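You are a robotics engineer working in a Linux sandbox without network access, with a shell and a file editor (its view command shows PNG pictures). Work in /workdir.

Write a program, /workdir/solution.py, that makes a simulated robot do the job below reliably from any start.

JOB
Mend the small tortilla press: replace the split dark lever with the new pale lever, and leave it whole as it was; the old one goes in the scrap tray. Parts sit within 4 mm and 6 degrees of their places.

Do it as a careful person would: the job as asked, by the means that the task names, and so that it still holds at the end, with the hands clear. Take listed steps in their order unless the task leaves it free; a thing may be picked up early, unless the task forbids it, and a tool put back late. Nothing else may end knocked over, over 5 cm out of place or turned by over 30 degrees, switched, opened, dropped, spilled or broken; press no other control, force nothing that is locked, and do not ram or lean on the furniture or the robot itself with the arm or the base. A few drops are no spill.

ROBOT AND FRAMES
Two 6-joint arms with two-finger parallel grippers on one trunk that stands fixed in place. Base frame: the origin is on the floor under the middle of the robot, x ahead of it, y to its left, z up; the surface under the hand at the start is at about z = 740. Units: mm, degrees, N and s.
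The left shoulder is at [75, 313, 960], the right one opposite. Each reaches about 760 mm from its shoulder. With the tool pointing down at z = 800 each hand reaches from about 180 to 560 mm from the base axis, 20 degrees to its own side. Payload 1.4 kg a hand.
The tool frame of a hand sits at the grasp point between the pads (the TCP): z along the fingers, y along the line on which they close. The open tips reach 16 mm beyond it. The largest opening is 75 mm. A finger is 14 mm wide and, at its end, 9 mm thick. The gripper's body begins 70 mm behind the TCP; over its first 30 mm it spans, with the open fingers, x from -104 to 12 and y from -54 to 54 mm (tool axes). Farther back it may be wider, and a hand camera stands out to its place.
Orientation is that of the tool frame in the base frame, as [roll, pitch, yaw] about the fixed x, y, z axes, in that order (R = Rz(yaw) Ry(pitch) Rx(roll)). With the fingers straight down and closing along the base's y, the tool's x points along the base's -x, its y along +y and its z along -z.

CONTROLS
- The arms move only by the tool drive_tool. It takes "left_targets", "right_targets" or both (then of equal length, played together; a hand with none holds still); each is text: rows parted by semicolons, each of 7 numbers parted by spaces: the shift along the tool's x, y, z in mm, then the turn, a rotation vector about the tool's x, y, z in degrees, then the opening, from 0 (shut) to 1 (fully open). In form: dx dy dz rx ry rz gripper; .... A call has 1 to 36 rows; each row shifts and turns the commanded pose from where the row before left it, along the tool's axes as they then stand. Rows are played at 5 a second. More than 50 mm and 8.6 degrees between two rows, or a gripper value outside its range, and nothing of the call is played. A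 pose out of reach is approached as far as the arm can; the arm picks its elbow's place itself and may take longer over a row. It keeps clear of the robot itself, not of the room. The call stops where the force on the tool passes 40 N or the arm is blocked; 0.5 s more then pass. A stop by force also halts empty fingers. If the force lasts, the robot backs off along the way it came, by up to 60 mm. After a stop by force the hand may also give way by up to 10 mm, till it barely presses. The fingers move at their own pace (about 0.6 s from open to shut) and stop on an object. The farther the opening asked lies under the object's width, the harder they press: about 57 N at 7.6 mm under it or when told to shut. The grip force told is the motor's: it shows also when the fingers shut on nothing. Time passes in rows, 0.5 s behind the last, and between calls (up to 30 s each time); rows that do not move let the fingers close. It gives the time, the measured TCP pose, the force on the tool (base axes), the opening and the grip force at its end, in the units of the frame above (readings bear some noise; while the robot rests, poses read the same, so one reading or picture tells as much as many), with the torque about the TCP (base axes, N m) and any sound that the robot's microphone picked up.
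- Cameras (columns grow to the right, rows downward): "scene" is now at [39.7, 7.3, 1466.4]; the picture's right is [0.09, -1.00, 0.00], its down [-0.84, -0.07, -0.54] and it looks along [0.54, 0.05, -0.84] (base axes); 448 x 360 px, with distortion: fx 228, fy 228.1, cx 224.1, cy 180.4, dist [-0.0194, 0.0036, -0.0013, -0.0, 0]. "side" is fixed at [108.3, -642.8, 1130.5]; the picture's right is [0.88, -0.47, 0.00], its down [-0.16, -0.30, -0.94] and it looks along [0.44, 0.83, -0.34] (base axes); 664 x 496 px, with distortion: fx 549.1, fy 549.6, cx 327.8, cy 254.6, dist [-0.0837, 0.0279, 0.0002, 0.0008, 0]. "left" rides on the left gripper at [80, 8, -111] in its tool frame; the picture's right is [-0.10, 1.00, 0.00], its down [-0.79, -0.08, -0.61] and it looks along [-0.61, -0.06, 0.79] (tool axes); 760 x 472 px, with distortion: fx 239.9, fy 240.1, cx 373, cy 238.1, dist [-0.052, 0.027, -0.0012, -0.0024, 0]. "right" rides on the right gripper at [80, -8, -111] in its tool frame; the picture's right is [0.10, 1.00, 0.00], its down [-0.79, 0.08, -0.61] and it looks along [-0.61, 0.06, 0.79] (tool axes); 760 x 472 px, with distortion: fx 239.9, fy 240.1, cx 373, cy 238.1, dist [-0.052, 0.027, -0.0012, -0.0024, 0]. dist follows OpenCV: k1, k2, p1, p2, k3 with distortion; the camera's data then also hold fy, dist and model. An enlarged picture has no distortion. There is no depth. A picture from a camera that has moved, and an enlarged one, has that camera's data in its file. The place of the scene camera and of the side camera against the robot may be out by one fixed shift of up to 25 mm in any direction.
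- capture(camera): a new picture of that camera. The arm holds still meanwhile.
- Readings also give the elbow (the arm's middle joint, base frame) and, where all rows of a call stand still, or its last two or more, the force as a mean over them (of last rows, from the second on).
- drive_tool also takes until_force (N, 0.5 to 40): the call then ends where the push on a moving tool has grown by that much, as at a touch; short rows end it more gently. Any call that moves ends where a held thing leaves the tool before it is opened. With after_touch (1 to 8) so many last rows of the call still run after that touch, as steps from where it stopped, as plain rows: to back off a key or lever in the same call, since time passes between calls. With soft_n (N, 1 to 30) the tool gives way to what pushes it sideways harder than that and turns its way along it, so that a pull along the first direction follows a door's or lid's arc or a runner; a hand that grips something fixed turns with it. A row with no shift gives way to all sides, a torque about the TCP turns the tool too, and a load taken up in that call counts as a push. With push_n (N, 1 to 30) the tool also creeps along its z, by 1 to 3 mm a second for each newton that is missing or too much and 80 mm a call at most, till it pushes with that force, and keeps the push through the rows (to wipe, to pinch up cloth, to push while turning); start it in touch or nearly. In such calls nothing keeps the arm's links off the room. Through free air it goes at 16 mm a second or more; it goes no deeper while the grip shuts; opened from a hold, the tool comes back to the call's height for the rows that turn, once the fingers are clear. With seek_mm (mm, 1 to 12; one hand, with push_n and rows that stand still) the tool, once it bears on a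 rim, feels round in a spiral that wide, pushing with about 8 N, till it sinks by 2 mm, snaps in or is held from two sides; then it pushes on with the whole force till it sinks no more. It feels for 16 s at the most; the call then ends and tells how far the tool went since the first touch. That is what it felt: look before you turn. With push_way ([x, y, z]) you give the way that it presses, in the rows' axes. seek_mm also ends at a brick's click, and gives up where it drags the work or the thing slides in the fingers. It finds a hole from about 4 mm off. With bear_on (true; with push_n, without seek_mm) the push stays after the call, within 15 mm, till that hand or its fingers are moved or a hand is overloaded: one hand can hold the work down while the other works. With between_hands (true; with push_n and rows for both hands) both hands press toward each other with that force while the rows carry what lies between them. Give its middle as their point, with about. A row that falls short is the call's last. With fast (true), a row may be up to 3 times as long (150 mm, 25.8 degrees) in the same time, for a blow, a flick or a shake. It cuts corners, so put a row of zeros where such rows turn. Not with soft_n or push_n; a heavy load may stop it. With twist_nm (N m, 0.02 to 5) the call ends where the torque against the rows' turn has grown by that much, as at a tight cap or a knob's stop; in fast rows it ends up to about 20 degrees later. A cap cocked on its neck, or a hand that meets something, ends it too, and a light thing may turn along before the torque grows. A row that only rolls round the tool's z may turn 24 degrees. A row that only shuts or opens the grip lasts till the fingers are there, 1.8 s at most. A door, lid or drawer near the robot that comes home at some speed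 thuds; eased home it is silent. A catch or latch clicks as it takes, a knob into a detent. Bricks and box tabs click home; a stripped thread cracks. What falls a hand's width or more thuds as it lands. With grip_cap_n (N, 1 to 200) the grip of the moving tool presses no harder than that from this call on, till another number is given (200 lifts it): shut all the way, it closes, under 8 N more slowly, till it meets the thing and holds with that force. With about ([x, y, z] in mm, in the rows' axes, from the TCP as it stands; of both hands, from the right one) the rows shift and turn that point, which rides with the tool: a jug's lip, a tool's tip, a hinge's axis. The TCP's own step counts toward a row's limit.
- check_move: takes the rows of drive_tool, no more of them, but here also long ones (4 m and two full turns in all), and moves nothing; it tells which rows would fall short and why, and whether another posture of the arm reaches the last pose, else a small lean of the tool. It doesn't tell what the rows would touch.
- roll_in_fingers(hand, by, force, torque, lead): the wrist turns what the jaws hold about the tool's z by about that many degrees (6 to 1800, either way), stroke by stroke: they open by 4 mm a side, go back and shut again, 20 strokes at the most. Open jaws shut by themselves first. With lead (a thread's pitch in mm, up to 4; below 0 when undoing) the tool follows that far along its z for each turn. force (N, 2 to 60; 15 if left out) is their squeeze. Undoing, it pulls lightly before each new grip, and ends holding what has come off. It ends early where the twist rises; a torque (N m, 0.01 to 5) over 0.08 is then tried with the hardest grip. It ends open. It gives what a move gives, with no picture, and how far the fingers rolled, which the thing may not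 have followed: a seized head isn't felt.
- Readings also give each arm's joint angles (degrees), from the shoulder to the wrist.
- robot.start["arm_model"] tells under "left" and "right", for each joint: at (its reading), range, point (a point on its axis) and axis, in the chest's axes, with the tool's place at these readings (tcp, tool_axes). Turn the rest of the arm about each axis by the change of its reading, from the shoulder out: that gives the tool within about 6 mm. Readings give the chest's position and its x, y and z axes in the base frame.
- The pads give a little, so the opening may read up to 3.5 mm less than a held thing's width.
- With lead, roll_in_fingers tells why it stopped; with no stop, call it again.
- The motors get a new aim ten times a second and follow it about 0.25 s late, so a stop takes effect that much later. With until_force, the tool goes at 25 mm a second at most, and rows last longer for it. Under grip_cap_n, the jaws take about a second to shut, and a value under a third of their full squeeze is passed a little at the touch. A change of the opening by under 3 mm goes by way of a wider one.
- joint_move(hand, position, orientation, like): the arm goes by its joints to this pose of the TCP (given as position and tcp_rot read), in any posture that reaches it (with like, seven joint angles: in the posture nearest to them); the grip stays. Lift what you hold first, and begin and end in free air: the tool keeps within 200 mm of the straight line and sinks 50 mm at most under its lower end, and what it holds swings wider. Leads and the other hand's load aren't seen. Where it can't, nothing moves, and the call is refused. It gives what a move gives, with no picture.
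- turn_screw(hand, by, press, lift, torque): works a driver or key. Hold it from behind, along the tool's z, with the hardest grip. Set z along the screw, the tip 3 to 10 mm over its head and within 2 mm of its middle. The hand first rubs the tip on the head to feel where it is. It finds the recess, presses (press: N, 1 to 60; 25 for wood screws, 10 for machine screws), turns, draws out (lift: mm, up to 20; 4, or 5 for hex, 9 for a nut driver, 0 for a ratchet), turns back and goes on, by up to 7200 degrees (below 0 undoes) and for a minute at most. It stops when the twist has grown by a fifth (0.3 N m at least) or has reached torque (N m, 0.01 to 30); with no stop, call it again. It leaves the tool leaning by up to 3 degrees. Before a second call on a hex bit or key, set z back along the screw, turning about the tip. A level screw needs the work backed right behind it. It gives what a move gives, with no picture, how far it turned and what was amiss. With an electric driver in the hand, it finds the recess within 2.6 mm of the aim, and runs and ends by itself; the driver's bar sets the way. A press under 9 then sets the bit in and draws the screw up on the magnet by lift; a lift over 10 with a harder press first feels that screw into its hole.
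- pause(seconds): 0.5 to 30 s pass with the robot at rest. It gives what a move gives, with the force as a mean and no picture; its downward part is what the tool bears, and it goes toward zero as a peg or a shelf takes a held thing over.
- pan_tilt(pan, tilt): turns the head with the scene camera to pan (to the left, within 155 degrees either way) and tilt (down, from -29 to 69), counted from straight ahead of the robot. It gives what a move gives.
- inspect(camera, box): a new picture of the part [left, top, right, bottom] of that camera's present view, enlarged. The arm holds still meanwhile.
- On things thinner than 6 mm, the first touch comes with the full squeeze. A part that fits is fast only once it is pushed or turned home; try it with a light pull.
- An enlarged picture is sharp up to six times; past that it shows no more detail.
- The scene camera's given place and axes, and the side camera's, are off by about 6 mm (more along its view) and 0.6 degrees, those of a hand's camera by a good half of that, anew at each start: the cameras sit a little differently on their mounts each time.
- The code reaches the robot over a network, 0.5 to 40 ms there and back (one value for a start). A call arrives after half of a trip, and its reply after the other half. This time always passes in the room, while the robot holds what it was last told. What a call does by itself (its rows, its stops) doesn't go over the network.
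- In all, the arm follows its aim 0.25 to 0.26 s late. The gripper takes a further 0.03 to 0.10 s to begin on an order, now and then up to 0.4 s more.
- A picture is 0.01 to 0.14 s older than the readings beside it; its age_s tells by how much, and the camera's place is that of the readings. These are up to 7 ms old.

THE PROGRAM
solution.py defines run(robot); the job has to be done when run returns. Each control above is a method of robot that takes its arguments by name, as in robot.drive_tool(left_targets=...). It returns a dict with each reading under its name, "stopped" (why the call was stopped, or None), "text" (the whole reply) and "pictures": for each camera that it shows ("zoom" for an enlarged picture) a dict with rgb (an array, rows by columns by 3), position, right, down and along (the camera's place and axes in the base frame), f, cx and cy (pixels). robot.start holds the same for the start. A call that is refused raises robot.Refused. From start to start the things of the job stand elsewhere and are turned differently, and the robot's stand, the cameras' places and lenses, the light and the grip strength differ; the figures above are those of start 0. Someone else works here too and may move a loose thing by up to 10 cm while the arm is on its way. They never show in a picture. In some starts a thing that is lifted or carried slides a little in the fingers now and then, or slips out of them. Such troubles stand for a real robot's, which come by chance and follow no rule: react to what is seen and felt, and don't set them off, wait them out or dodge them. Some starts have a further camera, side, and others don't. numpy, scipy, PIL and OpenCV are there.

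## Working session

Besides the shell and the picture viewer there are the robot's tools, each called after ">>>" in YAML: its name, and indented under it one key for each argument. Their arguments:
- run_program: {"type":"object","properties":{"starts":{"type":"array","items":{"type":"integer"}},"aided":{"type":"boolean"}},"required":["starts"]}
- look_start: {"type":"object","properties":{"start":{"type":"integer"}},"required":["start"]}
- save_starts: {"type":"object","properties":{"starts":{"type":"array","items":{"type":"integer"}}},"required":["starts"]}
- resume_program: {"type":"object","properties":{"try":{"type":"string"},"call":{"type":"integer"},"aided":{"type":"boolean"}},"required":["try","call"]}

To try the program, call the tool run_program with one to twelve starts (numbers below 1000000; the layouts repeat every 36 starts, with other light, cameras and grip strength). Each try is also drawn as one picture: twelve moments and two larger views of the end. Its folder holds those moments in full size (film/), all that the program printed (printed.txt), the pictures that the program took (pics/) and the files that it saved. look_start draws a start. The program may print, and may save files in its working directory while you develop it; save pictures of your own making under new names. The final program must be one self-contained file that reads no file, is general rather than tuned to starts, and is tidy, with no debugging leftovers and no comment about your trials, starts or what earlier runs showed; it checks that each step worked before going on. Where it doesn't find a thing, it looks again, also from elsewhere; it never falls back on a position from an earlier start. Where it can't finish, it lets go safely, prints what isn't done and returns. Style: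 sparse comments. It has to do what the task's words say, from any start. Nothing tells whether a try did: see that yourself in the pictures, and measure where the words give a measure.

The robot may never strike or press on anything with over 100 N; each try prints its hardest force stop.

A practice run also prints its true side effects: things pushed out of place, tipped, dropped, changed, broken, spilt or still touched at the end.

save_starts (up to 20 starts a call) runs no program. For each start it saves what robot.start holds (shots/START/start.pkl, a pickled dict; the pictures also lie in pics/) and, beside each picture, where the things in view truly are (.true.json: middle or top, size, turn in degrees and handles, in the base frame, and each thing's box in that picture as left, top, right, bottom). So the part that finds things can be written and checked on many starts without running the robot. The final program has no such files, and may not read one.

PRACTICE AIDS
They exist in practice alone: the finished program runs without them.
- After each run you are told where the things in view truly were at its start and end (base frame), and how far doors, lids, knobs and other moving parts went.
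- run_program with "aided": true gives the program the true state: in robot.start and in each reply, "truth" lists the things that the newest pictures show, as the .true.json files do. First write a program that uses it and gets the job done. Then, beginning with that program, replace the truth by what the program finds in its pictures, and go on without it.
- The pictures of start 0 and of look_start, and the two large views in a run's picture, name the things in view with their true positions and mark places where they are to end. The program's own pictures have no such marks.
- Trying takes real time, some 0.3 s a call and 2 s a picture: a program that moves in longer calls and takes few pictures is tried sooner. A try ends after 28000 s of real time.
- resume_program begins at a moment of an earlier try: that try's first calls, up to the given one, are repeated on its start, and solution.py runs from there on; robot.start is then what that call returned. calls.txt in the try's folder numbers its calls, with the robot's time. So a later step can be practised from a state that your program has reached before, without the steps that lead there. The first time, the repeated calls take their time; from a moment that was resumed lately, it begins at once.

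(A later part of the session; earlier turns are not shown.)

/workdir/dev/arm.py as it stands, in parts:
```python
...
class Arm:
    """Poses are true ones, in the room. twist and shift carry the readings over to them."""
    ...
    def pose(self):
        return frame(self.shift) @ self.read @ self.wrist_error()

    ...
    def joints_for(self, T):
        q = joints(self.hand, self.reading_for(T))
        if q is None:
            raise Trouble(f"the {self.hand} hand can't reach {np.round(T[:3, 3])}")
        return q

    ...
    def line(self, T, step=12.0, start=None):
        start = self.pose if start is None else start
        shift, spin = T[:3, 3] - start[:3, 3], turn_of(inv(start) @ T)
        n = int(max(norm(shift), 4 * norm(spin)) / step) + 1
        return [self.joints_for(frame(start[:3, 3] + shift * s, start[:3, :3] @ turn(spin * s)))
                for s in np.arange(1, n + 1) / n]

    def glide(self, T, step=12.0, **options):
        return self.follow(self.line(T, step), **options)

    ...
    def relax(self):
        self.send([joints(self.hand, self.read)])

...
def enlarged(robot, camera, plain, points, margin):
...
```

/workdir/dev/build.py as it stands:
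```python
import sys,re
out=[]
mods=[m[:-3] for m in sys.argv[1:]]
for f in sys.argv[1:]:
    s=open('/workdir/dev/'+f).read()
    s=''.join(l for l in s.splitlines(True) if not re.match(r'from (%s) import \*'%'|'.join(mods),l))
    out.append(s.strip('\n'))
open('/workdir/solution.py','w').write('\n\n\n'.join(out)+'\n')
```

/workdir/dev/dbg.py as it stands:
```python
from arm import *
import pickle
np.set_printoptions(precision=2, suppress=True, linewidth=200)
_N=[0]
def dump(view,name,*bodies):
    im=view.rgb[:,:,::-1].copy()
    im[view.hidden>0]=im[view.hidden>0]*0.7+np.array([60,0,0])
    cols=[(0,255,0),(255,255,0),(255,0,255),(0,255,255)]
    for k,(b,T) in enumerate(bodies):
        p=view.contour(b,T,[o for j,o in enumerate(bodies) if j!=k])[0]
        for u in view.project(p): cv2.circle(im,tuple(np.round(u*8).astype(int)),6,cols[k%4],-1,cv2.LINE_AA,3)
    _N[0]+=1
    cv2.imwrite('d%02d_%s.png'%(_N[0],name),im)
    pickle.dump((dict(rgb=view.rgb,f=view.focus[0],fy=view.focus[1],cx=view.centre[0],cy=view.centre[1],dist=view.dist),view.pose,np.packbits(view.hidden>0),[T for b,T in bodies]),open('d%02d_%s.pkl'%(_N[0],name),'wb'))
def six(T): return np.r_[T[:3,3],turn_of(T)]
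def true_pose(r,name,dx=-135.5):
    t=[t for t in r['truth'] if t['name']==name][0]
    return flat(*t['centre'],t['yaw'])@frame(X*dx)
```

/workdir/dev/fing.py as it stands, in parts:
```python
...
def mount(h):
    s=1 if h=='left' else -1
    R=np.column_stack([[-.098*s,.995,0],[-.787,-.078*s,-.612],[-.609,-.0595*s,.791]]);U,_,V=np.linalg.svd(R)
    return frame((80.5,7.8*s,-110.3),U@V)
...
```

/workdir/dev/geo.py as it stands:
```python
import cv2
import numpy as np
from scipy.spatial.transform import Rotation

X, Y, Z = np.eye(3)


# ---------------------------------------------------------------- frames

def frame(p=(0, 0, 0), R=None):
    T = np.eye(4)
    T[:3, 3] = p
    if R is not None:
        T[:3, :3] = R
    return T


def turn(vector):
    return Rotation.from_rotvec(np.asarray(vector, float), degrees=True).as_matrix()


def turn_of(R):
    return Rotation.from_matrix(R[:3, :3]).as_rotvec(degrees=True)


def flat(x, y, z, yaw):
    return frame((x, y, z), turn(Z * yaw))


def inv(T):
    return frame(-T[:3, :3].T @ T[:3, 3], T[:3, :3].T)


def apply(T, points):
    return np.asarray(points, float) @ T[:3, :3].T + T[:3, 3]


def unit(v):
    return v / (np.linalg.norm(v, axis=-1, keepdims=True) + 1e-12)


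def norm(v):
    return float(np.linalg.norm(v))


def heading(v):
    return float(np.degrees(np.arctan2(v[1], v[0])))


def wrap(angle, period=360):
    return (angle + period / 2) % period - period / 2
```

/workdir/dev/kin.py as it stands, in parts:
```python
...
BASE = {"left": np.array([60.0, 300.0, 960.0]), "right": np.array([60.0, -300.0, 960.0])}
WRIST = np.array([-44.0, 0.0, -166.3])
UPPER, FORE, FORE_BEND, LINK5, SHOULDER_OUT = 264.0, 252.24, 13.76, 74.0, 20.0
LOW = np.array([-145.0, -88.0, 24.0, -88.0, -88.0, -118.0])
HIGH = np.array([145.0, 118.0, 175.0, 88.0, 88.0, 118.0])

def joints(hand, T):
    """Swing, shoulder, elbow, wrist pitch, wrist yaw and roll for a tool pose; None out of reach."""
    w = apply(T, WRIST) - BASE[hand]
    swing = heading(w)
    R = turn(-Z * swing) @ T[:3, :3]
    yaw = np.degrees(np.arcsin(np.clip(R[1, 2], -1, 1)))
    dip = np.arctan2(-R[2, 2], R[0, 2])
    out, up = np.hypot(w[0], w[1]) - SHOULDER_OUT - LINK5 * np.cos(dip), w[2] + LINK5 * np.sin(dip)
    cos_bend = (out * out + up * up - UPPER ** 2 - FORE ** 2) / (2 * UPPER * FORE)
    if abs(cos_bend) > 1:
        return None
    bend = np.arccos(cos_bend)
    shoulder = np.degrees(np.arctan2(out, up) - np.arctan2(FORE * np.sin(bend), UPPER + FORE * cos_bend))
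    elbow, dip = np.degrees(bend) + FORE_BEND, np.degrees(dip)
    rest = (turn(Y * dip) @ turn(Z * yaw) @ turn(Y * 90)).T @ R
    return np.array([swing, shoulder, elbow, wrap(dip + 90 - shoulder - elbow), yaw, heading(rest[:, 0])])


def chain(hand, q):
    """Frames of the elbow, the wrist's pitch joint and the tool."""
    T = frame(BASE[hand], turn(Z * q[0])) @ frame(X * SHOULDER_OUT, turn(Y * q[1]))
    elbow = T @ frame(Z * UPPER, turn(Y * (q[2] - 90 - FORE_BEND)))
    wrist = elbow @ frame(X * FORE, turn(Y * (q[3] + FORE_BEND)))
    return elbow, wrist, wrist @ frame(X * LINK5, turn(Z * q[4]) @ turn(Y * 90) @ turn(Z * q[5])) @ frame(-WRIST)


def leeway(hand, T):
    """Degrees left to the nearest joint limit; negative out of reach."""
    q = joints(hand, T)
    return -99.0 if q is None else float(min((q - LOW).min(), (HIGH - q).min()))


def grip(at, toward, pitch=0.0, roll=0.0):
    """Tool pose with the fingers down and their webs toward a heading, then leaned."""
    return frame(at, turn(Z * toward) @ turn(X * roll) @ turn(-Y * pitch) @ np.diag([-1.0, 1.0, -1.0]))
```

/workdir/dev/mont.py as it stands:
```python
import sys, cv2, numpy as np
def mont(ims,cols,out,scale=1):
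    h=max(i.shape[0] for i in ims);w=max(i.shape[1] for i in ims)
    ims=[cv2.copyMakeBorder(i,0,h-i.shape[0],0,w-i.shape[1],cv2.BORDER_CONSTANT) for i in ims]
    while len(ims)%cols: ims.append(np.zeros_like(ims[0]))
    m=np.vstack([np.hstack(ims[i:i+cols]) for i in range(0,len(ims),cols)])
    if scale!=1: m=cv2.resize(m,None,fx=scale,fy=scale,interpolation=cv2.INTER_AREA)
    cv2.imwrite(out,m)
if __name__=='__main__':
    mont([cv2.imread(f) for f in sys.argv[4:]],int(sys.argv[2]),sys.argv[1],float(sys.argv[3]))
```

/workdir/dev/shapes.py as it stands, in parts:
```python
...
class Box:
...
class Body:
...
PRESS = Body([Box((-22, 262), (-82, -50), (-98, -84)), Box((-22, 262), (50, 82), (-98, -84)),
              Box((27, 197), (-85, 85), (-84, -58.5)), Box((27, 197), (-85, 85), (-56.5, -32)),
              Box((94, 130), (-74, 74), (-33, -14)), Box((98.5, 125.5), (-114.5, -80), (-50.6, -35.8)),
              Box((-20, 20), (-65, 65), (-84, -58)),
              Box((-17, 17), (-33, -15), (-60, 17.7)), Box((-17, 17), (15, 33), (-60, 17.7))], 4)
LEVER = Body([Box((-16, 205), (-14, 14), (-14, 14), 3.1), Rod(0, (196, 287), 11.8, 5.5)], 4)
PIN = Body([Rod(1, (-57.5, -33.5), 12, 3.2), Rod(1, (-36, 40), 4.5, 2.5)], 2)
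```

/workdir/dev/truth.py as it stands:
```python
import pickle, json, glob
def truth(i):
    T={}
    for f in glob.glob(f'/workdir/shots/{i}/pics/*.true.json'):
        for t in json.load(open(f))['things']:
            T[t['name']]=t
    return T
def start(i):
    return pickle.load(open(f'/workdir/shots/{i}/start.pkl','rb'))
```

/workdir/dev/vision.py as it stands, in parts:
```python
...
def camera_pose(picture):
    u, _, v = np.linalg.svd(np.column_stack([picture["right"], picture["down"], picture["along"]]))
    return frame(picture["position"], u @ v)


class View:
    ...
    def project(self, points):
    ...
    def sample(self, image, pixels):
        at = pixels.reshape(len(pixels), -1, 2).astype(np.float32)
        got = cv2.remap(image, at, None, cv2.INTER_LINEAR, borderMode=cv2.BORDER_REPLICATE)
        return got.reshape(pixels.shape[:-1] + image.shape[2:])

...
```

```bash
cd /workdir/dev; python3 t2.py; python3 -c "
from truth import *
for i in range(36):
    T=truth(i)
    print(i,{k[:8]:([round(v) for v in t['centre'][:2]],round(t['yaw'])) for k,t in T.items() if k in ('split dark lever','new pale lever','scrap tray')})
print(T)
"; ls ../start0/pics ../runs/005_start0 ../runs/009_start0
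```

```text
[ -9.6   4.6 100.6  73.9   0.5  -9. ] [9.7, 4.6, 0.0, 100.6, 73.9, 90.6, 9.1] 1.7053025658242404e-13
[43.7 15.8 77.9 85.1  1.  42.7] [43.7, 15.7, 0.0, 77.9, 85.2, 89.0, 42.7] 9.947598300641403e-14
 0 yaw -110 pin 0..70    rP180 40..70   rP0 -        lP180 -40..40  lP0 -30..50  | N -178 rN180 0..70    rN0 -        lN180 30..70   lN0 -        Hroll -90..90
 1 yaw  -54 pin -20..70  rP180 -        rP0 -        lP180 -        lP0 20..70   | N   -2 rN180 -        rN0 20..70   lN180 -        lN0 50..70   Hroll -90..90
 2 yaw -125 pin -20..50  rP180 10..70   rP0 -        lP180 -40..40  lP0 -40..50  | N   -4 rN180 -        rN0 -30..60  lN180 -        lN0 20..70   Hroll -80..80
 3 yaw -111 pin -10..70  rP180 40..70   rP0 -        lP180 -40..50  lP0 -40..50  | N    3 rN180 -        rN0 0..70    lN180 -        lN0 20..70   Hroll -90..80
 4 yaw  -93 pin -10..50  rP180 30..70   rP0 -        lP180 -40..10  lP0 -10..70  | N    6 rN180 -        rN0 -20..60  lN180 -40..-10 lN0 0..70    Hroll -90..80
 5 yaw  -64 pin -10..70  rP180 -        rP0 -        lP180 -        lP0 30..70   | N   -4 rN180 -        rN0 10..70   lN180 -        lN0 -        Hroll -90..90
 6 yaw  -93 pin -10..60  rP180 50..70   rP0 -        lP180 -40..20  lP0 -10..70  | N   -2 rN180 -        rN0 20..70   lN180 -        lN0 30..70   Hroll -90..90
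 7 yaw -104 pin -10..60  rP180 0..70    rP0 -        lP180 -40..-10 lP0 0..70    | N    4 rN180 -        rN0 -10..60  lN180 -        lN0 70..70   Hroll -80..50
 8 yaw  -40 pin -30..70  rP180 -        rP0 -        lP180 -        lP0 10..70   | N  174 rN180 10..70   rN0 -        lN180 20..70   lN0 -        Hroll -90..90
 9 yaw  -80 pin -10..70  rP180 40..70   rP0 -40..-20 lP180 -        lP0 20..70   | N    4 rN180 -        rN0 10..70   lN180 -        lN0 60..70   Hroll -90..90
10 yaw  -59 pin -10..70  rP180 -        rP0 -        lP180 -        lP0 30..70   | N   -6 rN180 -        rN0 10..70   lN180 -        lN0 30..70   Hroll -90..90
11 yaw  -56 pin -40..60  rP180 0..30    rP0 -20..10  lP180 -        lP0 20..70   | N    2 rN180 -        rN0 0..70    lN180 -        lN0 -        Hroll -80..80
12 yaw  -89 pin -30..50  rP180 0..70    rP0 -        lP180 -        lP0 -10..70  | N -171 rN180 -20..60  rN0 -        lN180 40..70   lN0 -40..-30 Hroll -80..70
13 yaw  -72 pin -10..70  rP180 -        rP0 -        lP180 -        lP0 30..70   | N  172 rN180 0..70    rN0 -        lN180 60..70   lN0 -        Hroll -90..90
14 yaw  -83 pin -20..70  rP180 10..70   rP0 -40..-10 lP180 -        lP0 10..70   | N   -3 rN180 -        rN0 -20..60  lN180 -        lN0 50..70   Hroll -80..80
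15 yaw -112 pin 0..70    rP180 50..70   rP0 -        lP180 -20..50  lP0 -40..30  | N    5 rN180 -        rN0 10..70   lN180 -        lN0 30..70   Hroll -90..90
16 yaw  -93 pin -20..50  rP180 40..70   rP0 -        lP180 -40..20  lP0 -30..70  | N -179 rN180 20..70   rN0 -        lN180 30..70   lN0 -        Hroll -90..80
17 yaw  -78 pin -20..60  rP180 50..70   rP0 -        lP180 -40..-30 lP0 0..70    | N   -8 rN180 -        rN0 0..70    lN180 -        lN0 30..70   Hroll -90..90
18 yaw  -50 pin -20..70  rP180 -        rP0 -        lP180 -        lP0 30..70   | N    6 rN180 -        rN0 10..70   lN180 -        lN0 70..70   Hroll -90..90
19 yaw  -84 pin -20..60  rP180 20..70   rP0 -        lP180 -        lP0 0..70    | N  -75 rN180 -40..70  rN0 -40..-20 lN180 -        lN0 -10..60  Hroll -90..80
20 yaw -147 pin -20..70  rP180 30..70   rP0 -        lP180 -30..70  lP0 -40..-20 | N   -9 rN180 -        rN0 -20..70  lN180 -        lN0 10..70   Hroll -80..90
21 yaw  -42 pin -40..50  rP180 -        rP0 -        lP180 -        lP0 20..70   | N    0 rN180 -        rN0 10..70   lN180 -        lN0 40..70   Hroll -90..90
22 yaw -124 pin 10..70   rP180 30..70   rP0 -        lP180 -        lP0 -        | N    2 rN180 -        rN0 10..70   lN180 -        lN0 70..70   Hroll -90..80
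23 yaw  -84 pin -10..70  rP180 -        rP0 -        lP180 -40..10  lP0 0..70    | N    0 rN180 -        rN0 0..70    lN180 -        lN0 10..70   Hroll -90..90
24 yaw -101 pin 10..70   rP180 70..70   rP0 -        lP180 -        lP0 -        | N  170 rN180 10..70   rN0 -        lN180 30..70   lN0 -        Hroll -90..90
25 yaw  -60 pin -20..70  rP180 -        rP0 -        lP180 -        lP0 10..70   | N   -7 rN180 -        rN0 0..70    lN180 -        lN0 20..70   Hroll -90..90
26 yaw -138 pin -10..70  rP180 20..70   rP0 -        lP180 -30..70  lP0 -40..20  | N   -1 rN180 -        rN0 -20..70  lN180 -        lN0 20..70   Hroll -80..90
27 yaw  -83 pin -10..70  rP180 70..70   rP0 -        lP180 -40..10  lP0 10..70   | N   -1 rN180 -        rN0 -10..70  lN180 -        lN0 20..70   Hroll -90..90
28 yaw  -73 pin -20..70  rP180 50..70   rP0 -40..-30 lP180 -        lP0 10..70   | N   -2 rN180 -        rN0 10..70   lN180 -        lN0 70..70   Hroll -90..80
29 yaw  -57 pin -20..70  rP180 -        rP0 -        lP180 -        lP0 0..70    | N    9 rN180 -        rN0 0..70    lN180 -        lN0 0..70    Hroll -90..90
30 yaw  -58 pin -20..70  rP180 -        rP0 -        lP180 -        lP0 10..70   | N   -8 rN180 -        rN0 -10..70  lN180 -        lN0 10..70   Hroll -90..90
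31 yaw  -74 pin -10..70  rP180 70..70   rP0 -        lP180 -        lP0 10..70   | N    5 rN180 -        rN0 -10..70  lN180 -        lN0 20..70   Hroll -90..90
32 yaw  -97 pin 0..70    rP180 40..70   rP0 -        lP180 -40..0   lP0 10..70   | N    6 rN180 -        rN0 -10..70  lN180 -        lN0 30..70   Hroll -90..90
33 yaw  -62 pin -40..60  rP180 30..70   rP0 -40..-10 lP180 -        lP0 0..70    | N   -2 rN180 -        rN0 0..70    lN180 -        lN0 40..70   Hroll -80..80
34 yaw  -87 pin -20..70  rP180 10..70   rP0 -        lP180 -        lP0 10..70   | N    0 rN180 -        rN0 -20..60  lN180 -        lN0 50..70   Hroll -80..80
35 yaw  -83 pin -30..60  rP180 0..70    rP0 -        lP180 -        lP0 -10..70  | N   -5 rN180 -        rN0 -30..70  lN180 -        lN0 20..70   Hroll -80..70
0 {'new pale': ([479, -69], -178), 'split da': ([477, 134], -110), 'scrap tr': ([462, -200], -90)}
1 {'new pale': ([547, -87], -2), 'split da': ([554, 114], -54), 'scrap tr': ([512, -200], -90)}
2 {'new pale': ([329, -152], -4), 'split da': ([327, 83], -125), 'scrap tr': ([362, -250], -90)}
3 {'new pale': ([457, -48], 3), 'split da': ([455, 167], -111), 'scrap tr': ([462, -150], -90)}
4 {'new pale': ([344, -94], 6), 'split da': ([450, 113], -93), 'scrap tr': ([362, -250], -90)}
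5 {'new pale': ([562, -180], -4), 'split da': ([531, 21], -64), 'scrap tr': ([562, -300], -90)}
6 {'new pale': ([534, -15], -2), 'split da': ([485, 161], -93), 'scrap tr': ([512, -150], -90)}
7 {'new pale': ([446, -202], 4), 'split da': ([393, -10], -104), 'scrap tr': ([412, -300], -90)}
8 {'new pale': ([505, -38], 174), 'split da': ([530, 190], -40), 'scrap tr': ([527, -172], 82)}
9 {'new pale': ([536, -139], 4), 'split da': ([499, 42], -80), 'scrap tr': ([512, -250], -90)}
10 {'new pale': ([500, -68], -6), 'split da': ([569, 157], -59), 'scrap tr': ([512, -200], -90)}
11 {'new pale': ([517, -234], 2), 'split da': ([451, -8], -56), 'scrap tr': ([462, -350], -90)}
12 {'new pale': ([418, -159], -171), 'split da': ([370, 39], -89), 'scrap tr': ([412, -300], -90)}
13 {'new pale': ([511, -180], 172), 'split da': ([542, 41], -72), 'scrap tr': ([512, -300], -90)}
14 {'new pale': ([424, -182], -3), 'split da': ([436, -3], -83), 'scrap tr': ([412, -300], -90)}
15 {'new pale': ([498, -51], 5), 'split da': ([504, 156], -112), 'scrap tr': ([512, -200], -90)}
16 {'new pale': ([521, -22], -179), 'split da': ([415, 154], -93), 'scrap tr': ([462, -150], -90)}
17 {'new pale': ([475, -76], -8), 'split da': ([475, 128], -78), 'scrap tr': ([512, -200], -90)}
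18 {'new pale': ([547, -141], 6), 'split da': ([543, 57], -50), 'scrap tr': ([512, -250], -90)}
19 {'new pale': ([252, -33], -75), 'split da': ([439, 53], -84), 'scrap tr': ([362, -300], -90)}
20 {'new pale': ([397, -59], -9), 'split da': ([358, 195], -147), 'scrap tr': ([362, -200], -90)}
21 {'new pale': ([513, -103], 0), 'split da': ([512, 88], -42), 'scrap tr': ([462, -250], -90)}
22 {'new pale': ([540, -161], 2), 'split da': ([510, 63], -124), 'scrap tr': ([512, -250], -90)}
23 {'new pale': ([434, -43], 0), 'split da': ([526, 197], -84), 'scrap tr': ([462, -150], -90)}
24 {'new pale': ([506, -64], 170), 'split da': ([555, 167], -101), 'scrap tr': ([512, -200], -90)}
25 {'new pale': ([469, -42], -7), 'split da': ([527, 188], -60), 'scrap tr': ([512, -150], -90)}
26 {'new pale': ([399, -107], -1), 'split da': ([381, 102], -138), 'scrap tr': ([412, -200], -90)}
27 {'new pale': ([434, -73], -1), 'split da': ([521, 165], -83), 'scrap tr': ([462, -200], -90)}
28 {'new pale': ([546, -175], -2), 'split da': ([483, 49], -73), 'scrap tr': ([512, -300], -90)}
29 {'new pale': ([435, -8], 9), 'split da': ([486, 199], -57), 'scrap tr': ([462, -150], -90)}
30 {'new pale': ([423, -37], -8), 'split da': ([504, 182], -58), 'scrap tr': ([462, -150], -90)}
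31 {'new pale': ([440, -79], 5), 'split da': ([512, 112], -74), 'scrap tr': ([462, -250], -90)}
32 {'new pale': ([440, -124], 6), 'split da': ([502, 88], -97), 'scrap tr': ([462, -250], -90)}
33 {'new pale': ([464, -123], -2), 'split da': ([412, 78], -62), 'scrap tr': ([412, -250], -90)}
34 {'new pale': ([392, -198], 0), 'split da': ([431, 18], -87), 'scrap tr': ([412, -300], -90)}
35 {'new pale': ([351, -132], -5), 'split da': ([359, 47], -83), 'scrap tr': ([362, -250], -90)}
{'small tortilla press': {'name': 'small tortilla press', 'centre': [357.0, 62.0, 798.0], 'size': [284.0, 170.0, 116.0], 'yaw': -83.0, 'tilt': 0, 'foot_top_z': [740.0, 855.0], 'box': [179, 97, 412, 238]}, 'new pale lever': {'name': 'new pale lever', 'centre': [351.0, -132.0, 754.0], 'size': [303.0, 28.0, 28.0], 'yaw': -5.0, 'tilt': 0, 'foot_top_z': [740.0, 768.0], 'box': [64, 35, 212, 266]}, 'red-knobbed pivot pin': {'name': 'red-knobbed pivot pin', 'centre': [334.0, 180.0, 838.0], 'size': [24.0, 24.0, 98.0], 'yaw': -83.0, 'tilt': 90, 'foot_top_z': [826.0, 850.0], 'box': [375, 134, 401, 164]}, 'split dark lever': {'name': 'split dark lever', 'centre': [359.0, 47.0, 838.0], 'size': [303.0, 28.0, 28.0], 'yaw': -83.0, 'tilt': 0, 'foot_top_z': [824.0, 852.0], 'box': [148, 177, 410, 239]}, 'mend tray': {'name': 'mend tray', 'top': [362.0, -250.0, 744.0], 'size': [99.0, 354.0], 'yaw': -90.0}, 'small tortilla press lid': {'name': 'small tortilla press lid', 'centre': [354.0, 70.0, 797.0], 'handles': [[255.0, 58.0, 795.0]], 'moves': 'turns', 'axis': [-0.12, 0.99, 0.0], 'pivot': [444.0, 81.0, 781.0], 'now': -0.0, 'shut_open': [0.0, 105.0], 'box': [203, 87, 377, 254]}, 'scrap tray': {'name': 'scrap tray', 'centre': [362.0, -250.0, 757.0], 'size': [105.0, 360.0, 35.0], 'yaw': -90.0, 'tilt': 0, 'foot_top_z': [740.0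, 775.0], 'box': [-385, -88, 188, 308]}, 'leaflet': {'name': 'leaflet', 'centre': [695.0, 48.0, 873.0], 'size': [420.0, 193.0, 265.0], 'yaw': -85.0, 'tilt': 0, 'foot_top_z': [740.0, 1005.0], 'box': [184, 277, 428, 496]}}
../runs/005_start0:
calls.txt
film
film.png
log.pkl
pics
printed.txt
solution.py

../runs/009_start0:
calls.txt
d01_a.pkl
d01_a.png
d02_b.pkl
d02_b.png
d03_c.pkl
d03_c.png
d04_d.pkl
d04_d.png
d05_e15.pkl
d05_e15.png
d06_e35.pkl
d06_e35.png
d07_e55.pkl
d07_e55.png
d08_f.pkl
d08_f.png
d09_g.pkl
d09_g.png
d10_h.pkl
d10_h.png
film
film.png
pics
printed.txt
solution.py

../start0/pics:
000_left.json
000_left.png
000_right.json
000_right.png
000_scene.json
000_scene.png
000_side.json
000_side.png
```

View /workdir/start0/pics/000_side.png

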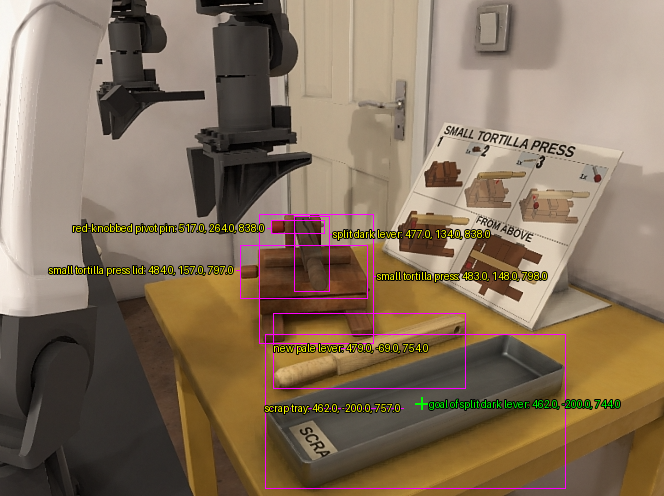

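```bash
cd /workdir/dev; cat e1.py; python3 -c "
import pickle,cv2,numpy as np
from mont import mont
ims=[]
for i in range(6):
    l=pickle.load(open(f'../runs/005_start{i}/log.pkl','rb'))
    if i==0: print(type(l),l.keys() if isinstance(l,dict) else len(l)); 
    p=l['pics']
    if i==0: print({k:v for k,v in p[0].items() if k!='rgb'},{k:v for k,v in p[1].items() if k!='rgb'},p[1]['rgb'].shape)
    ims.append(p[1]['rgb'][:,:,::-1])
mont(ims,3,'/tmp/m.png')
ims=[pickle.load(open(f'../runs/005_start{i}/log.pkl','rb'))['pics'][0]['rgb'][:,:,::-1] for i in range(6)]
mont(ims,3,'/tmp/m2.png')
"
```

```text
def run(robot):
    A={h:Arm(robot,h) for h in ('left','right')}
    log={'pics':[],'q':[]}
    for h,s in (('left',1),('right',-1)):
        A[h].goq(joints(h,grip((250,s*480,980),s*43,20)))
    r=robot.pan_tilt(pan=0,tilt=60)
    p=robot.capture(camera='scene')['pictures']['scene'];log['pics'].append(p)
    R=np.column_stack([p['right'],p['down'],p['along']])
    c=(np.array([[x,y,740] for x in (170,740) for y in (-420,380)])-p['position'])@R
    uv=c[:,:2]/c[:,2:]*p['f']+[p['cx'],p['cy']]
    box=[int(v) for v in [*np.maximum(uv.min(0),0),*np.minimum(uv.max(0),[448,360])]]
    log['pics'].append(robot.inspect(camera='scene',box=box)['pictures']['zoom'])
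    for h,s in (('left',1),('right',-1)):
        log['pics'].append(robot.inspect(camera=h,box=[280,160,470,278])['pictures']['zoom'])
    rng=np.random.default_rng(0)
    for h,s in (('left',1),('right',-1)):
        a=A[h]
        for base in (grip((300,s*330,960),0,25),grip((480,s*300,950),0,25)):
            q0=joints(h,base)
            for k in range(7):
                q=q0+np.array([2,2,2,3,3,3])*(rng.choice([-1,1],6)*.3+(-1)**k*np.array([1,-1,1,1,-1,1]))
                a.goq(q,hold=2,step=5 if k==0 else 1.5)
                log['q'].append((h,k,q,joints(h,a.T),a.last[h+'_ft_force']))
        a.goq(joints(h,grip((250,s*480,980),s*43,20)))
    pickle.dump(log,open('log.pkl','wb'))
<class 'dict'> dict_keys(['pics', 'q'])
{'position': array([  36.1,    0. , 1462.8]), 'right': array([ 8.e-04, -1.e+00,  0.e+00]), 'down': array([-8.661e-01, -7.000e-04, -4.998e-01]), 'along': array([ 4.998e-01,  4.000e-04, -8.661e-01]), 'f': 228.0, 'cx': 224.1, 'cy': 180.4, 'fy': 228.1, 'dist': array([-0.0194,  0.0036, -0.0013, -0.    ,  0.    ]), 'model': 'radial', 'age_s': 0.022} {'position': array([  36.1,    0. , 1462.8]), 'right': array([ 8.e-04, -1.e+00,  0.e+00]), 'down': array([-8.661e-01, -7.000e-04, -4.998e-01]), 'along': array([ 4.998e-01,  4.000e-04, -8.661e-01]), 'f': 384.8, 'cx': 212.9, 'cy': 159.8, 'age_s': 0.042} (358, 448, 3)
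```

View /tmp/m.png

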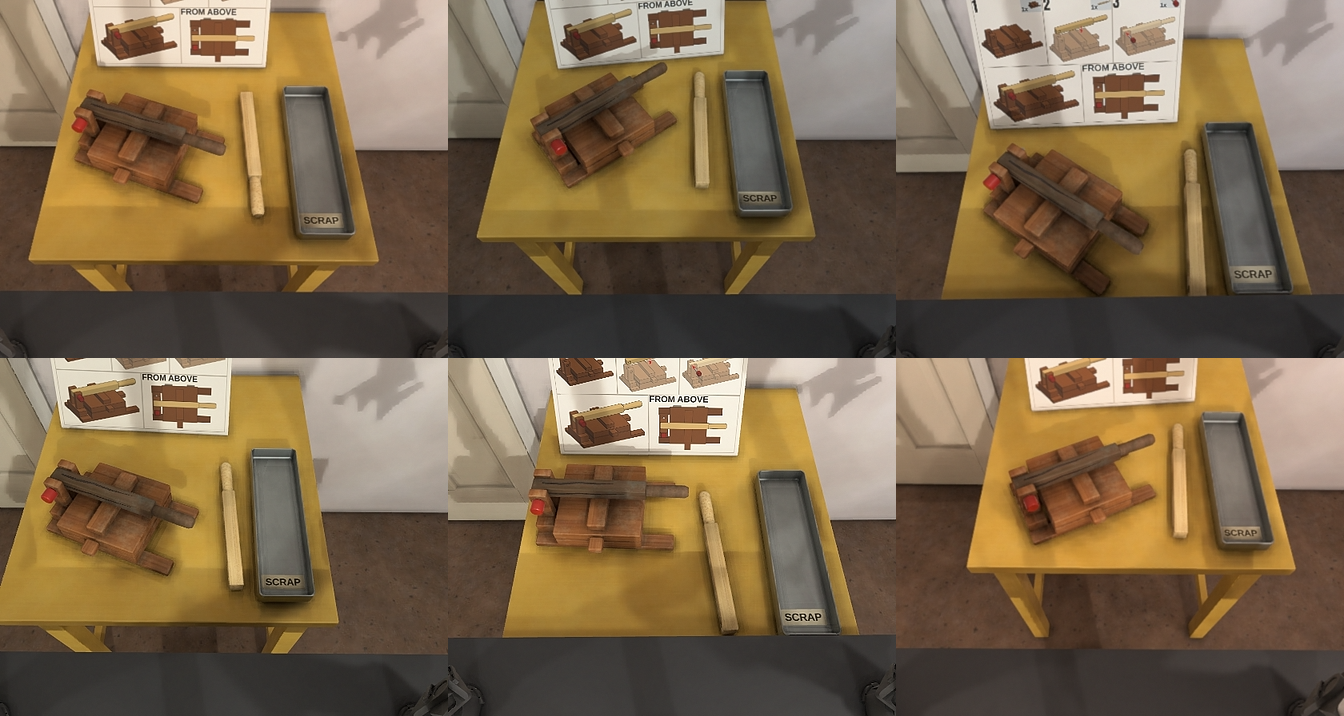

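View /tmp/m2.png

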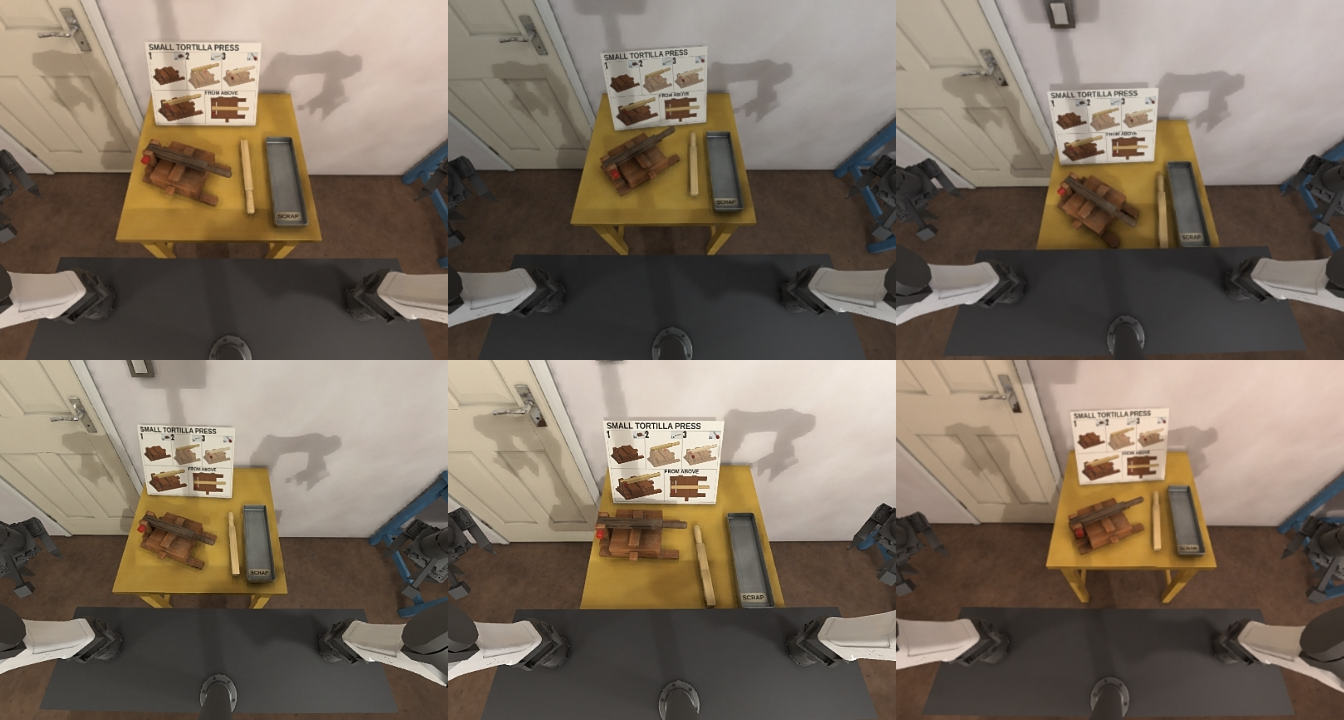

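```bash
cd /workdir/dev; cat > t4.py <<'E'
from vision import *
from truth import *
from mont import mont
ims=[]
for i in range(36):
    s=start(i);p=s['pictures']['scene'];v=View(p,camera_pose(p));T=truth(i)
    t=T['scrap tray']['centre']
    tx,ty=round((t[0]-12)/50)*50+12,round(t[1]/50)*50
    xs,ys=np.meshgrid(np.arange(450,-350,-4.),np.arange(650,-200,-4.),indexing='ij')
    im=v.sample(p['rgb'],v.project(np.dstack([xs+tx,ys+ty,xs*0+740])))[:,:,::-1].copy()
    for x in (-300,-200,400): cv2.line(im,(0,(450-x)//4),(8,(450-x)//4),(0,255,0))
    cv2.putText(im,str(i),(2,14),0,0.5,(0,0,255),2)
    ims.append(im)
    if 'leaflet' in T: print(i,T['leaflet']['centre'][0]-tx,T['leaflet']['centre'][1]-ty,T['leaflet']['yaw'],end=' | ')
mont(ims,9,'/tmp/m.png',0.9)
E
python3 t4.py
```

```text
2 293.0 316.0 -88.0 | 19 310.0 302.0 -85.0 | 35 333.0 298.0 -85.0 | 
```

View /tmp/m.png

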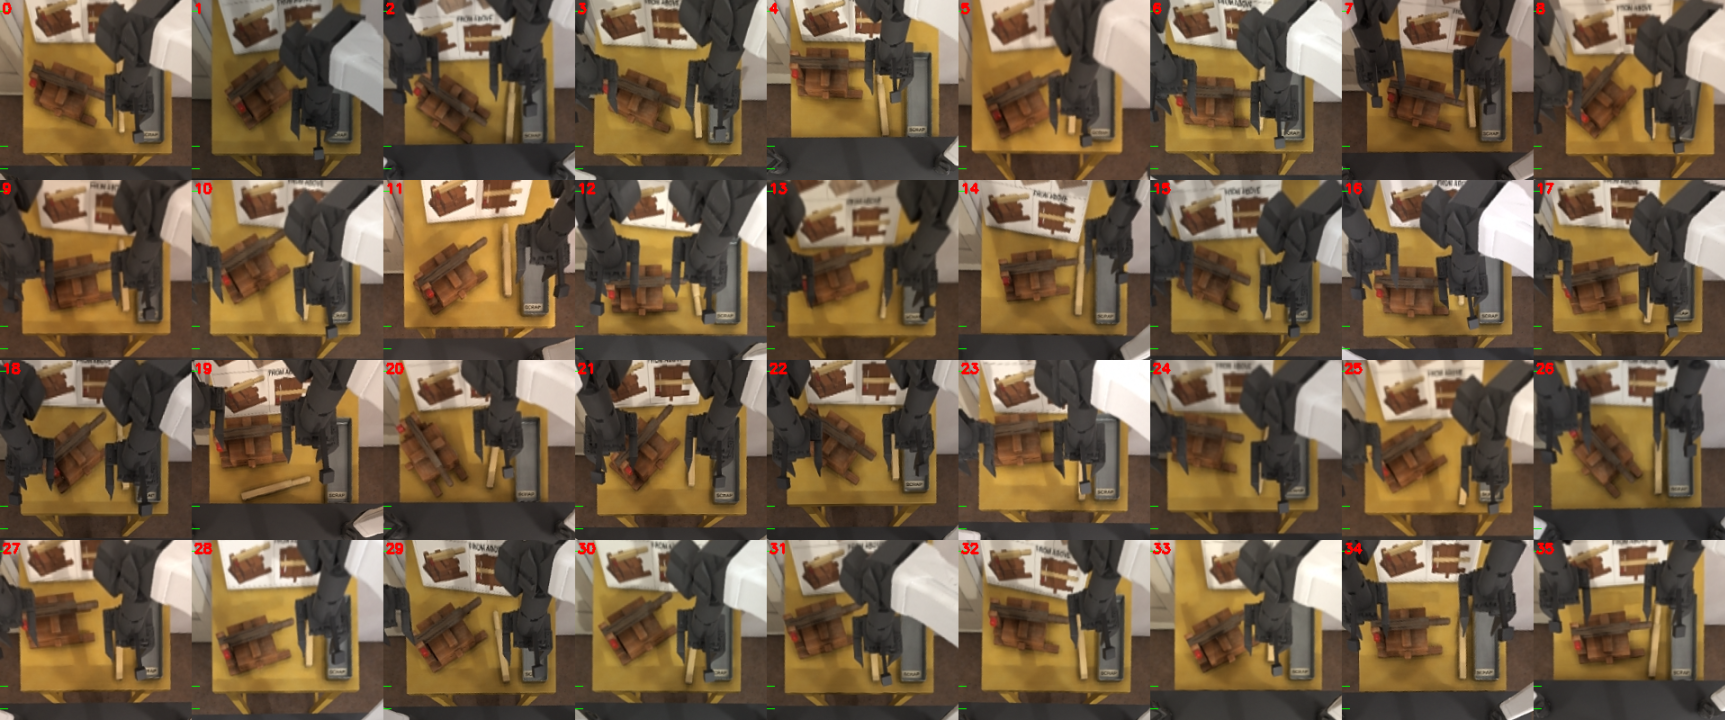

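```bash
cd /workdir/dev; cp kin.py kin1.py; python3 - <<'E'
s=open('kin.py').read()
a=s.index('def joints');b=s.index('def chain')
s=s[:a]+'''def joints(hand, T):
    """Swing, shoulder, elbow, wrist pitch, wrist yaw and roll for tool poses; NaN out of reach."""
    w = T[..., :3, :3] @ WRIST + T[..., :3, 3] - BASE[hand]
    swing = np.arctan2(w[..., 1], w[..., 0])
    c, s = np.cos(swing)[..., None], np.sin(swing)[..., None]
    ahead, aside, above = c * T[..., 0, :3] + s * T[..., 1, :3], c * T[..., 1, :3] - s * T[..., 0, :3], T[..., 2, :3]
    dip = np.arctan2(-above[..., 2], ahead[..., 2])
    out, up = np.hypot(w[..., 0], w[..., 1]) - SHOULDER_OUT - LINK5 * np.cos(dip), w[..., 2] + LINK5 * np.sin(dip)
    cos_bend = (out * out + up * up - UPPER ** 2 - FORE ** 2) / (2 * UPPER * FORE)
    bend = np.arccos(np.where(np.abs(cos_bend) <= 1, cos_bend, np.nan))
    shoulder = np.arctan2(out, up) - np.arctan2(FORE * np.sin(bend), UPPER + FORE * cos_bend)
    elbow = bend + np.radians(FORE_BEND)
    return wrap(np.degrees(np.stack([swing, shoulder, elbow, dip + np.pi / 2 - shoulder - elbow,
                                     np.arcsin(np.clip(aside[..., 2], -1, 1)),
                                     np.arctan2(aside[..., 0], aside[..., 1])], -1)))


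'''+s[b:]
a=s.index('def leeway');b=s.index('def grip')
s=s[:a]+'''def leeway(hand, T):
    """Degrees left to the nearest joint limit; negative out of reach."""
    q = joints(hand, T)
    return np.nan_to_num(np.minimum(q - LOW, HIGH - q).min(-1), nan=-99.0)


'''+s[b:]
open('kin.py','w').write(s)
E
python3 - <<'E'
import sys;sys.path.insert(0,'/workdir/dev')
import kin,kin1,numpy as np
rng=np.random.default_rng(0)
for k in range(5):
    q=rng.uniform(kin.LOW,kin.HIGH)*0.6+np.array([0,10,30,10,0,0]);T=kin.chain('left',q)[2]
    print(np.abs(kin.joints('left',T)-kin1.joints('left',T)).max(),np.abs(kin.joints('left',T)-q).max())
E
cat > t5.py <<'E'
from kin import *
from shapes import *
from truth import *
np.set_printoptions(precision=1,suppress=True)
def dist(body,T,p):
    p=apply(inv(T),p);d=[]
    for s in body.shapes:
        if isinstance(s,Box): d.append(np.linalg.norm(np.maximum(np.maximum(s.lo-p,p-s.hi),0),axis=-1))
        else:
            t=p[...,s.axis];r=np.sqrt(np.maximum((p*p).sum(-1)-t*t,0))
            d.append(np.hypot(np.maximum(r-s.radius,0),np.maximum(np.maximum(s.span[0]-t,t-s.span[1]),0)))
    return np.min(d,0)
TRAY=Body([Box((-180,180),(-52.5,52.5),(0,35))],8)
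def poses(i):
    T=truth(i);L=T['split dark lever'];n=T['new pale lever'];t=T['scrap tray']
    return flat(*L['centre'][:2],838,L['yaw'])@frame((-135.5,0,0)),flat(*n['centre'],n['yaw'])@frame((-135.5,0,0)),flat(*t['centre'][:2],740,t['yaw']+90)
GR=[(x,tw,p) for x in (55,70,90,120,150,180) for tw in (0,180) for p in (0,10,15,20,25,30,35,40,45)]
G=np.array([grip((x,0,7),tw,p) for x,tw,p in GR])
cam=G[:,:3,:3]@[84,0,-117]+G[:,:3,3]
keep=(dist(LEVER,np.eye(4),cam)>28)&(cam[:,2]>24-14+10)
GR=[g for g,k in zip(GR,keep) if k];G=G[keep];cam=cam[keep]
cost=np.array([abs(x-121)/30+max(0,p-30)/10 for x,tw,p in GR])
def okk(h,T,lifts=(0,60),m=5):
    T=T[...,None,:,:]@G
    return np.min([leeway(h,frame(Z*l)@T) for l in lifts],0)>m
def best(m):
    if not m.any(): return '-'
    return '%d/%d/%d'%GR[np.where(m,cost,99).argmin()]
if __name__=='__main__':
  for i in range(36):
    P,N,Tr=poses(i)
    tx,ty=round((Tr[0,3]-12)/50)*50+12,round(Tr[1,3]/50)*50
    cl=(dist(PRESS,np.eye(4),cam)>30)&(dist(PIN,frame(-Y*57),cam)>30)
    aP={h:okk(h,P,(0,45))&cl for h in BASE};aN={h:okk(h,N) for h in BASE}
    goals=np.array([Tr@flat(dx,0,18,a)@frame(-X*135.5) for dx in (-12,0) for a in (0,180)])
    aT={h:okk(h,goals) for h in BASE}
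    S=np.array([flat(x,y,754,a)@frame(-X*121) for x in np.arange(tx-230,tx+100,15) for y in np.arange(ty+60,ty+500,20) for a in range(0,360,10)])
    line=np.array([[x,0,0] for x in np.linspace(-16,287,12)])
    pts=line@S[:,:3,:3].transpose(0,2,1)+S[:,None,:3,3]
    free=(np.minimum(dist(PRESS,P,pts*[1,1,0]+[0,0,754]),dist(TRAY,Tr,pts)).min(1)>14+18)&(dist(PRESS,P,pts+Z*44).min(1)>32)&(dist(LEVER,P,pts+Z*84).min(1)>32)
    sup=(pts[:,2:9,0].min(1)>tx-230+14)&(pts[:,:,0].min(1)>190)&(pts[:,:,0].max(1)<tx+180)&(pts[:,2:9,1].max(1)<ty+540)
    S,pts=S[free&sup],pts[free&sup]
    aS={}
    for h in BASE:
        c=cam@S[:,:3,:3].transpose(0,2,1)+S[:,None,:3,3]
        aS[h]=okk(h,S)&(dist(PRESS,P,c)>35)&(dist(PIN,P@frame(-Y*57),c)>45)&(c[...,0]>190)
    o=f'{i:2d} OLD R {best(aP["right"]&aT["right"].any(0)):11s} L {best(aP["left"]&aT["left"].any(0)):11s}'
    clearN=dist(LEVER,N,pts).min(1)>14+25
    m=(aS['left']&aP['left']).any(1)&(aS['right']&aT['right'].any(0)).any(1)
    o+=f' relay {(m&clearN).sum():4d} {m.sum():4d}'
    o+=f' | NEW R {best(aP["right"]&aN["right"]):11s} L {best(aP["left"]&aN["left"]):11s}'
    m=(aS['left']&aP['left']).any(1)&(aS['right']&aN['right']).any(1)
    o+=f' relay {m.sum():4d}  LP {best(aP["left"])}'
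    print(o)
E
time python3 t5.py
```

```text
2.1316282072803006e-14 1.3500311979441904e-13
1.4210854715202004e-14 7.105427357601002e-14
2.842170943040401e-14 6.394884621840902e-14
1.4210854715202004e-14 7.105427357601002e-14
1.1546319456101628e-14 5.684341886080802e-14
 0 OLD R 120/180/40  L -           relay  523  830 | NEW R 120/180/40  L 120/180/30  relay  431  LP 120/0/0
 1 OLD R -           L -           relay  319  485 | NEW R -           L 90/0/30     relay  242  LP 120/0/15
 2 OLD R 120/180/10  L -           relay    3  116 | NEW R -           L 120/0/10    relay   58  LP 120/0/0
 3 OLD R 150/180/35  L 120/0/35    relay  379  516 | NEW R -           L 120/0/10    relay  274  LP 120/0/0
 4 OLD R 120/180/35  L -           relay  298  802 | NEW R -           L 120/0/0     relay  489  LP 120/0/0
 5 OLD R -           L -           relay   25   71 | NEW R -           L -           relay   42  LP 120/0/20
 6 OLD R 180/180/40  L 90/0/40     relay  211  320 | NEW R -           L 120/0/25    relay  165  LP 120/0/0
 7 OLD R 120/180/0   L -           relay  223  230 | NEW R -           L -           relay  135  LP 120/0/0
 8 OLD R -           L 90/0/45     relay  123  464 | NEW R -           L -           relay  221  LP 120/0/10
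 9 OLD R 150/180/40  L -           relay  186  215 | NEW R -           L 55/0/40     relay   79  LP 120/0/10
10 OLD R -           L -           relay  313  766 | NEW R -           L 120/0/25    relay  404  LP 120/0/20
11 OLD R 120/0/0     L -           relay   60  158 | NEW R 120/0/0     L -           relay  113  LP 120/0/10
12 OLD R 120/180/10  L -           relay   51  117 | NEW R 120/180/10  L -           relay   55  LP 120/0/0
13 OLD R -           L -           relay  221  465 | NEW R -           L -           relay  347  LP 120/0/25
14 OLD R 120/180/10  L -           relay  203  272 | NEW R 180/0/0     L 90/0/35     relay   82  LP 120/0/10
15 OLD R 180/180/35  L -           relay  247  679 | NEW R -           L 120/0/25    relay  351  LP 120/0/0
16 OLD R 120/180/35  L 120/0/35    relay  121  198 | NEW R 120/180/35  L -           relay   92  LP 120/0/0
17 OLD R 180/180/45  L -           relay   38  192 | NEW R -           L 120/0/20    relay  139  LP 120/0/0
18 OLD R -           L -           relay  244  360 | NEW R -           L -           relay  183  LP 120/0/20
19 OLD R 120/180/25  L -           relay    1  343 | NEW R 120/180/25  L 120/0/0     relay  269  LP 120/0/0
20 OLD R 120/180/35  L 150/180/40  relay   11  318 | NEW R -           L -           relay  160  LP 120/180/0
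21 OLD R -           L -           relay  282  587 | NEW R -           L 120/0/35    relay  339  LP 120/0/10
22 OLD R 120/180/35  L -           relay  320  366 | NEW R -           L -           relay  209  LP 90/180/40
23 OLD R -           L 120/0/35    relay  775 1555 | NEW R -           L 120/0/10    relay  936  LP 120/0/0
24 OLD R -           L -           relay    0    0 | NEW R -           L -           relay    0  LP -
25 OLD R -           L 90/0/40     relay  160  416 | NEW R -           L 120/0/15    relay  241  LP 120/0/10
26 OLD R 120/180/20  L 180/180/40  relay   94  162 | NEW R -           L 120/0/10    relay   93  LP 120/0/0
27 OLD R -           L 70/0/45     relay  638 1566 | NEW R -           L 120/0/10    relay 1041  LP 120/0/0
28 OLD R 180/180/40  L -           relay   68  181 | NEW R -           L -           relay  116  LP 120/0/10
29 OLD R -           L 120/0/35    relay  192  520 | NEW R -           L 120/0/0     relay  322  LP 120/0/0
30 OLD R -           L 120/0/35    relay  291  620 | NEW R -           L 120/0/0     relay  359  LP 120/0/0
31 OLD R -           L -           relay  285  787 | NEW R -           L 120/0/15    relay  430  LP 120/0/10
32 OLD R 120/180/40  L -           relay  630 1105 | NEW R -           L 120/0/30    relay  699  LP 120/0/10
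33 OLD R 120/180/25  L -           relay   74  149 | NEW R -           L 120/0/30    relay   69  LP 120/0/0
34 OLD R 120/180/10  L -           relay  185  269 | NEW R -           L 90/0/40     relay   92  LP 120/0/0
35 OLD R 120/180/10  L -           relay   18   32 | NEW R -           L 120/0/10    relay   11  LP 120/0/0
real	0m51.922s
user	0m49.427s
sys	0m2.547s
```

```bash
cd /workdir/dev; sed -i 's/        if q is None:/        if np.isnan(q).any():/' arm.py; cat > e4.py <<'E'
def run(robot):
    A={h:Arm(robot,h) for h in ('left','right')}
    P=true_pose(robot.start,'split dark lever')
    log={'P':P,'truth':robot.start['truth'],'views':[],'start':{k:v for k,v in robot.start.items() if k!='pictures'},'lens':{h:{k:v for k,v in robot.start['pictures'][h].items() if k!='rgb'} for h in robot.start['pictures']}}
    park=lambda h,s:A[h].swing(grip((250,s*480,980),s*43,20))
    park('left',1);park('right',-1)
    robot.pan_tilt(pan=0,tilt=60)
    p=robot.capture(camera='scene')['pictures']['scene']
    log['wide']=p
    log['scene']=enlarged(robot,'scene',View(p,camera_pose(p)),np.array([[x,y,740.] for x in (170,780) for y in (-440,420)]),0)
    C=apply(P,[120,0,-40])
    for h,s in (('left',1),('right',-1)):
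        a=A[h];n=0
        for k,(dh,back,z,pitch) in enumerate(((0,70,910,10),(-60*s,50,900,25),(55*s,60,900,20),(0,170,880,35),(-100*s,40,900,10))):
            tw=heading(C-BASE[h])+dh
            for extra in range(0,200,20):
                T=grip(np.r_[C[:2],z]-back*turn(Z*tw)[:,0]-extra*turn(Z*(tw-dh))[:,0],tw,pitch)
                if a.leeway(T)>6: break
            else: continue
            a.swing(frame(Z*20)@T if a.leeway(frame(Z*20)@T)>3 else T);a.glide(T);a.relax();robot.pause(seconds=0.5);a.relax()
            if n==0: log['fing'+h]=(robot.inspect(camera=h,box=[260,160,490,302])['pictures']['zoom'],a.read.copy(),a.width)
            n+=1
            pic=enlarged(robot,h,View(a.lens,a.pose@a.mount),apply(P,[[x,y,z] for x in (-20,280) for y in (-100,85) for z in (-98,0)]),25)
            log['views'].append((h,pic,a.read.copy(),a.width,a.mount.copy()))
        a.swing(grip((300,s*250,980),0,20));park(h,s)
    pickle.dump(log,open('log.pkl','wb'))
E
python3 build.py geo.py kin.py shapes.py vision.py arm.py dbg.py e4.py
```

```text
(no output)
```

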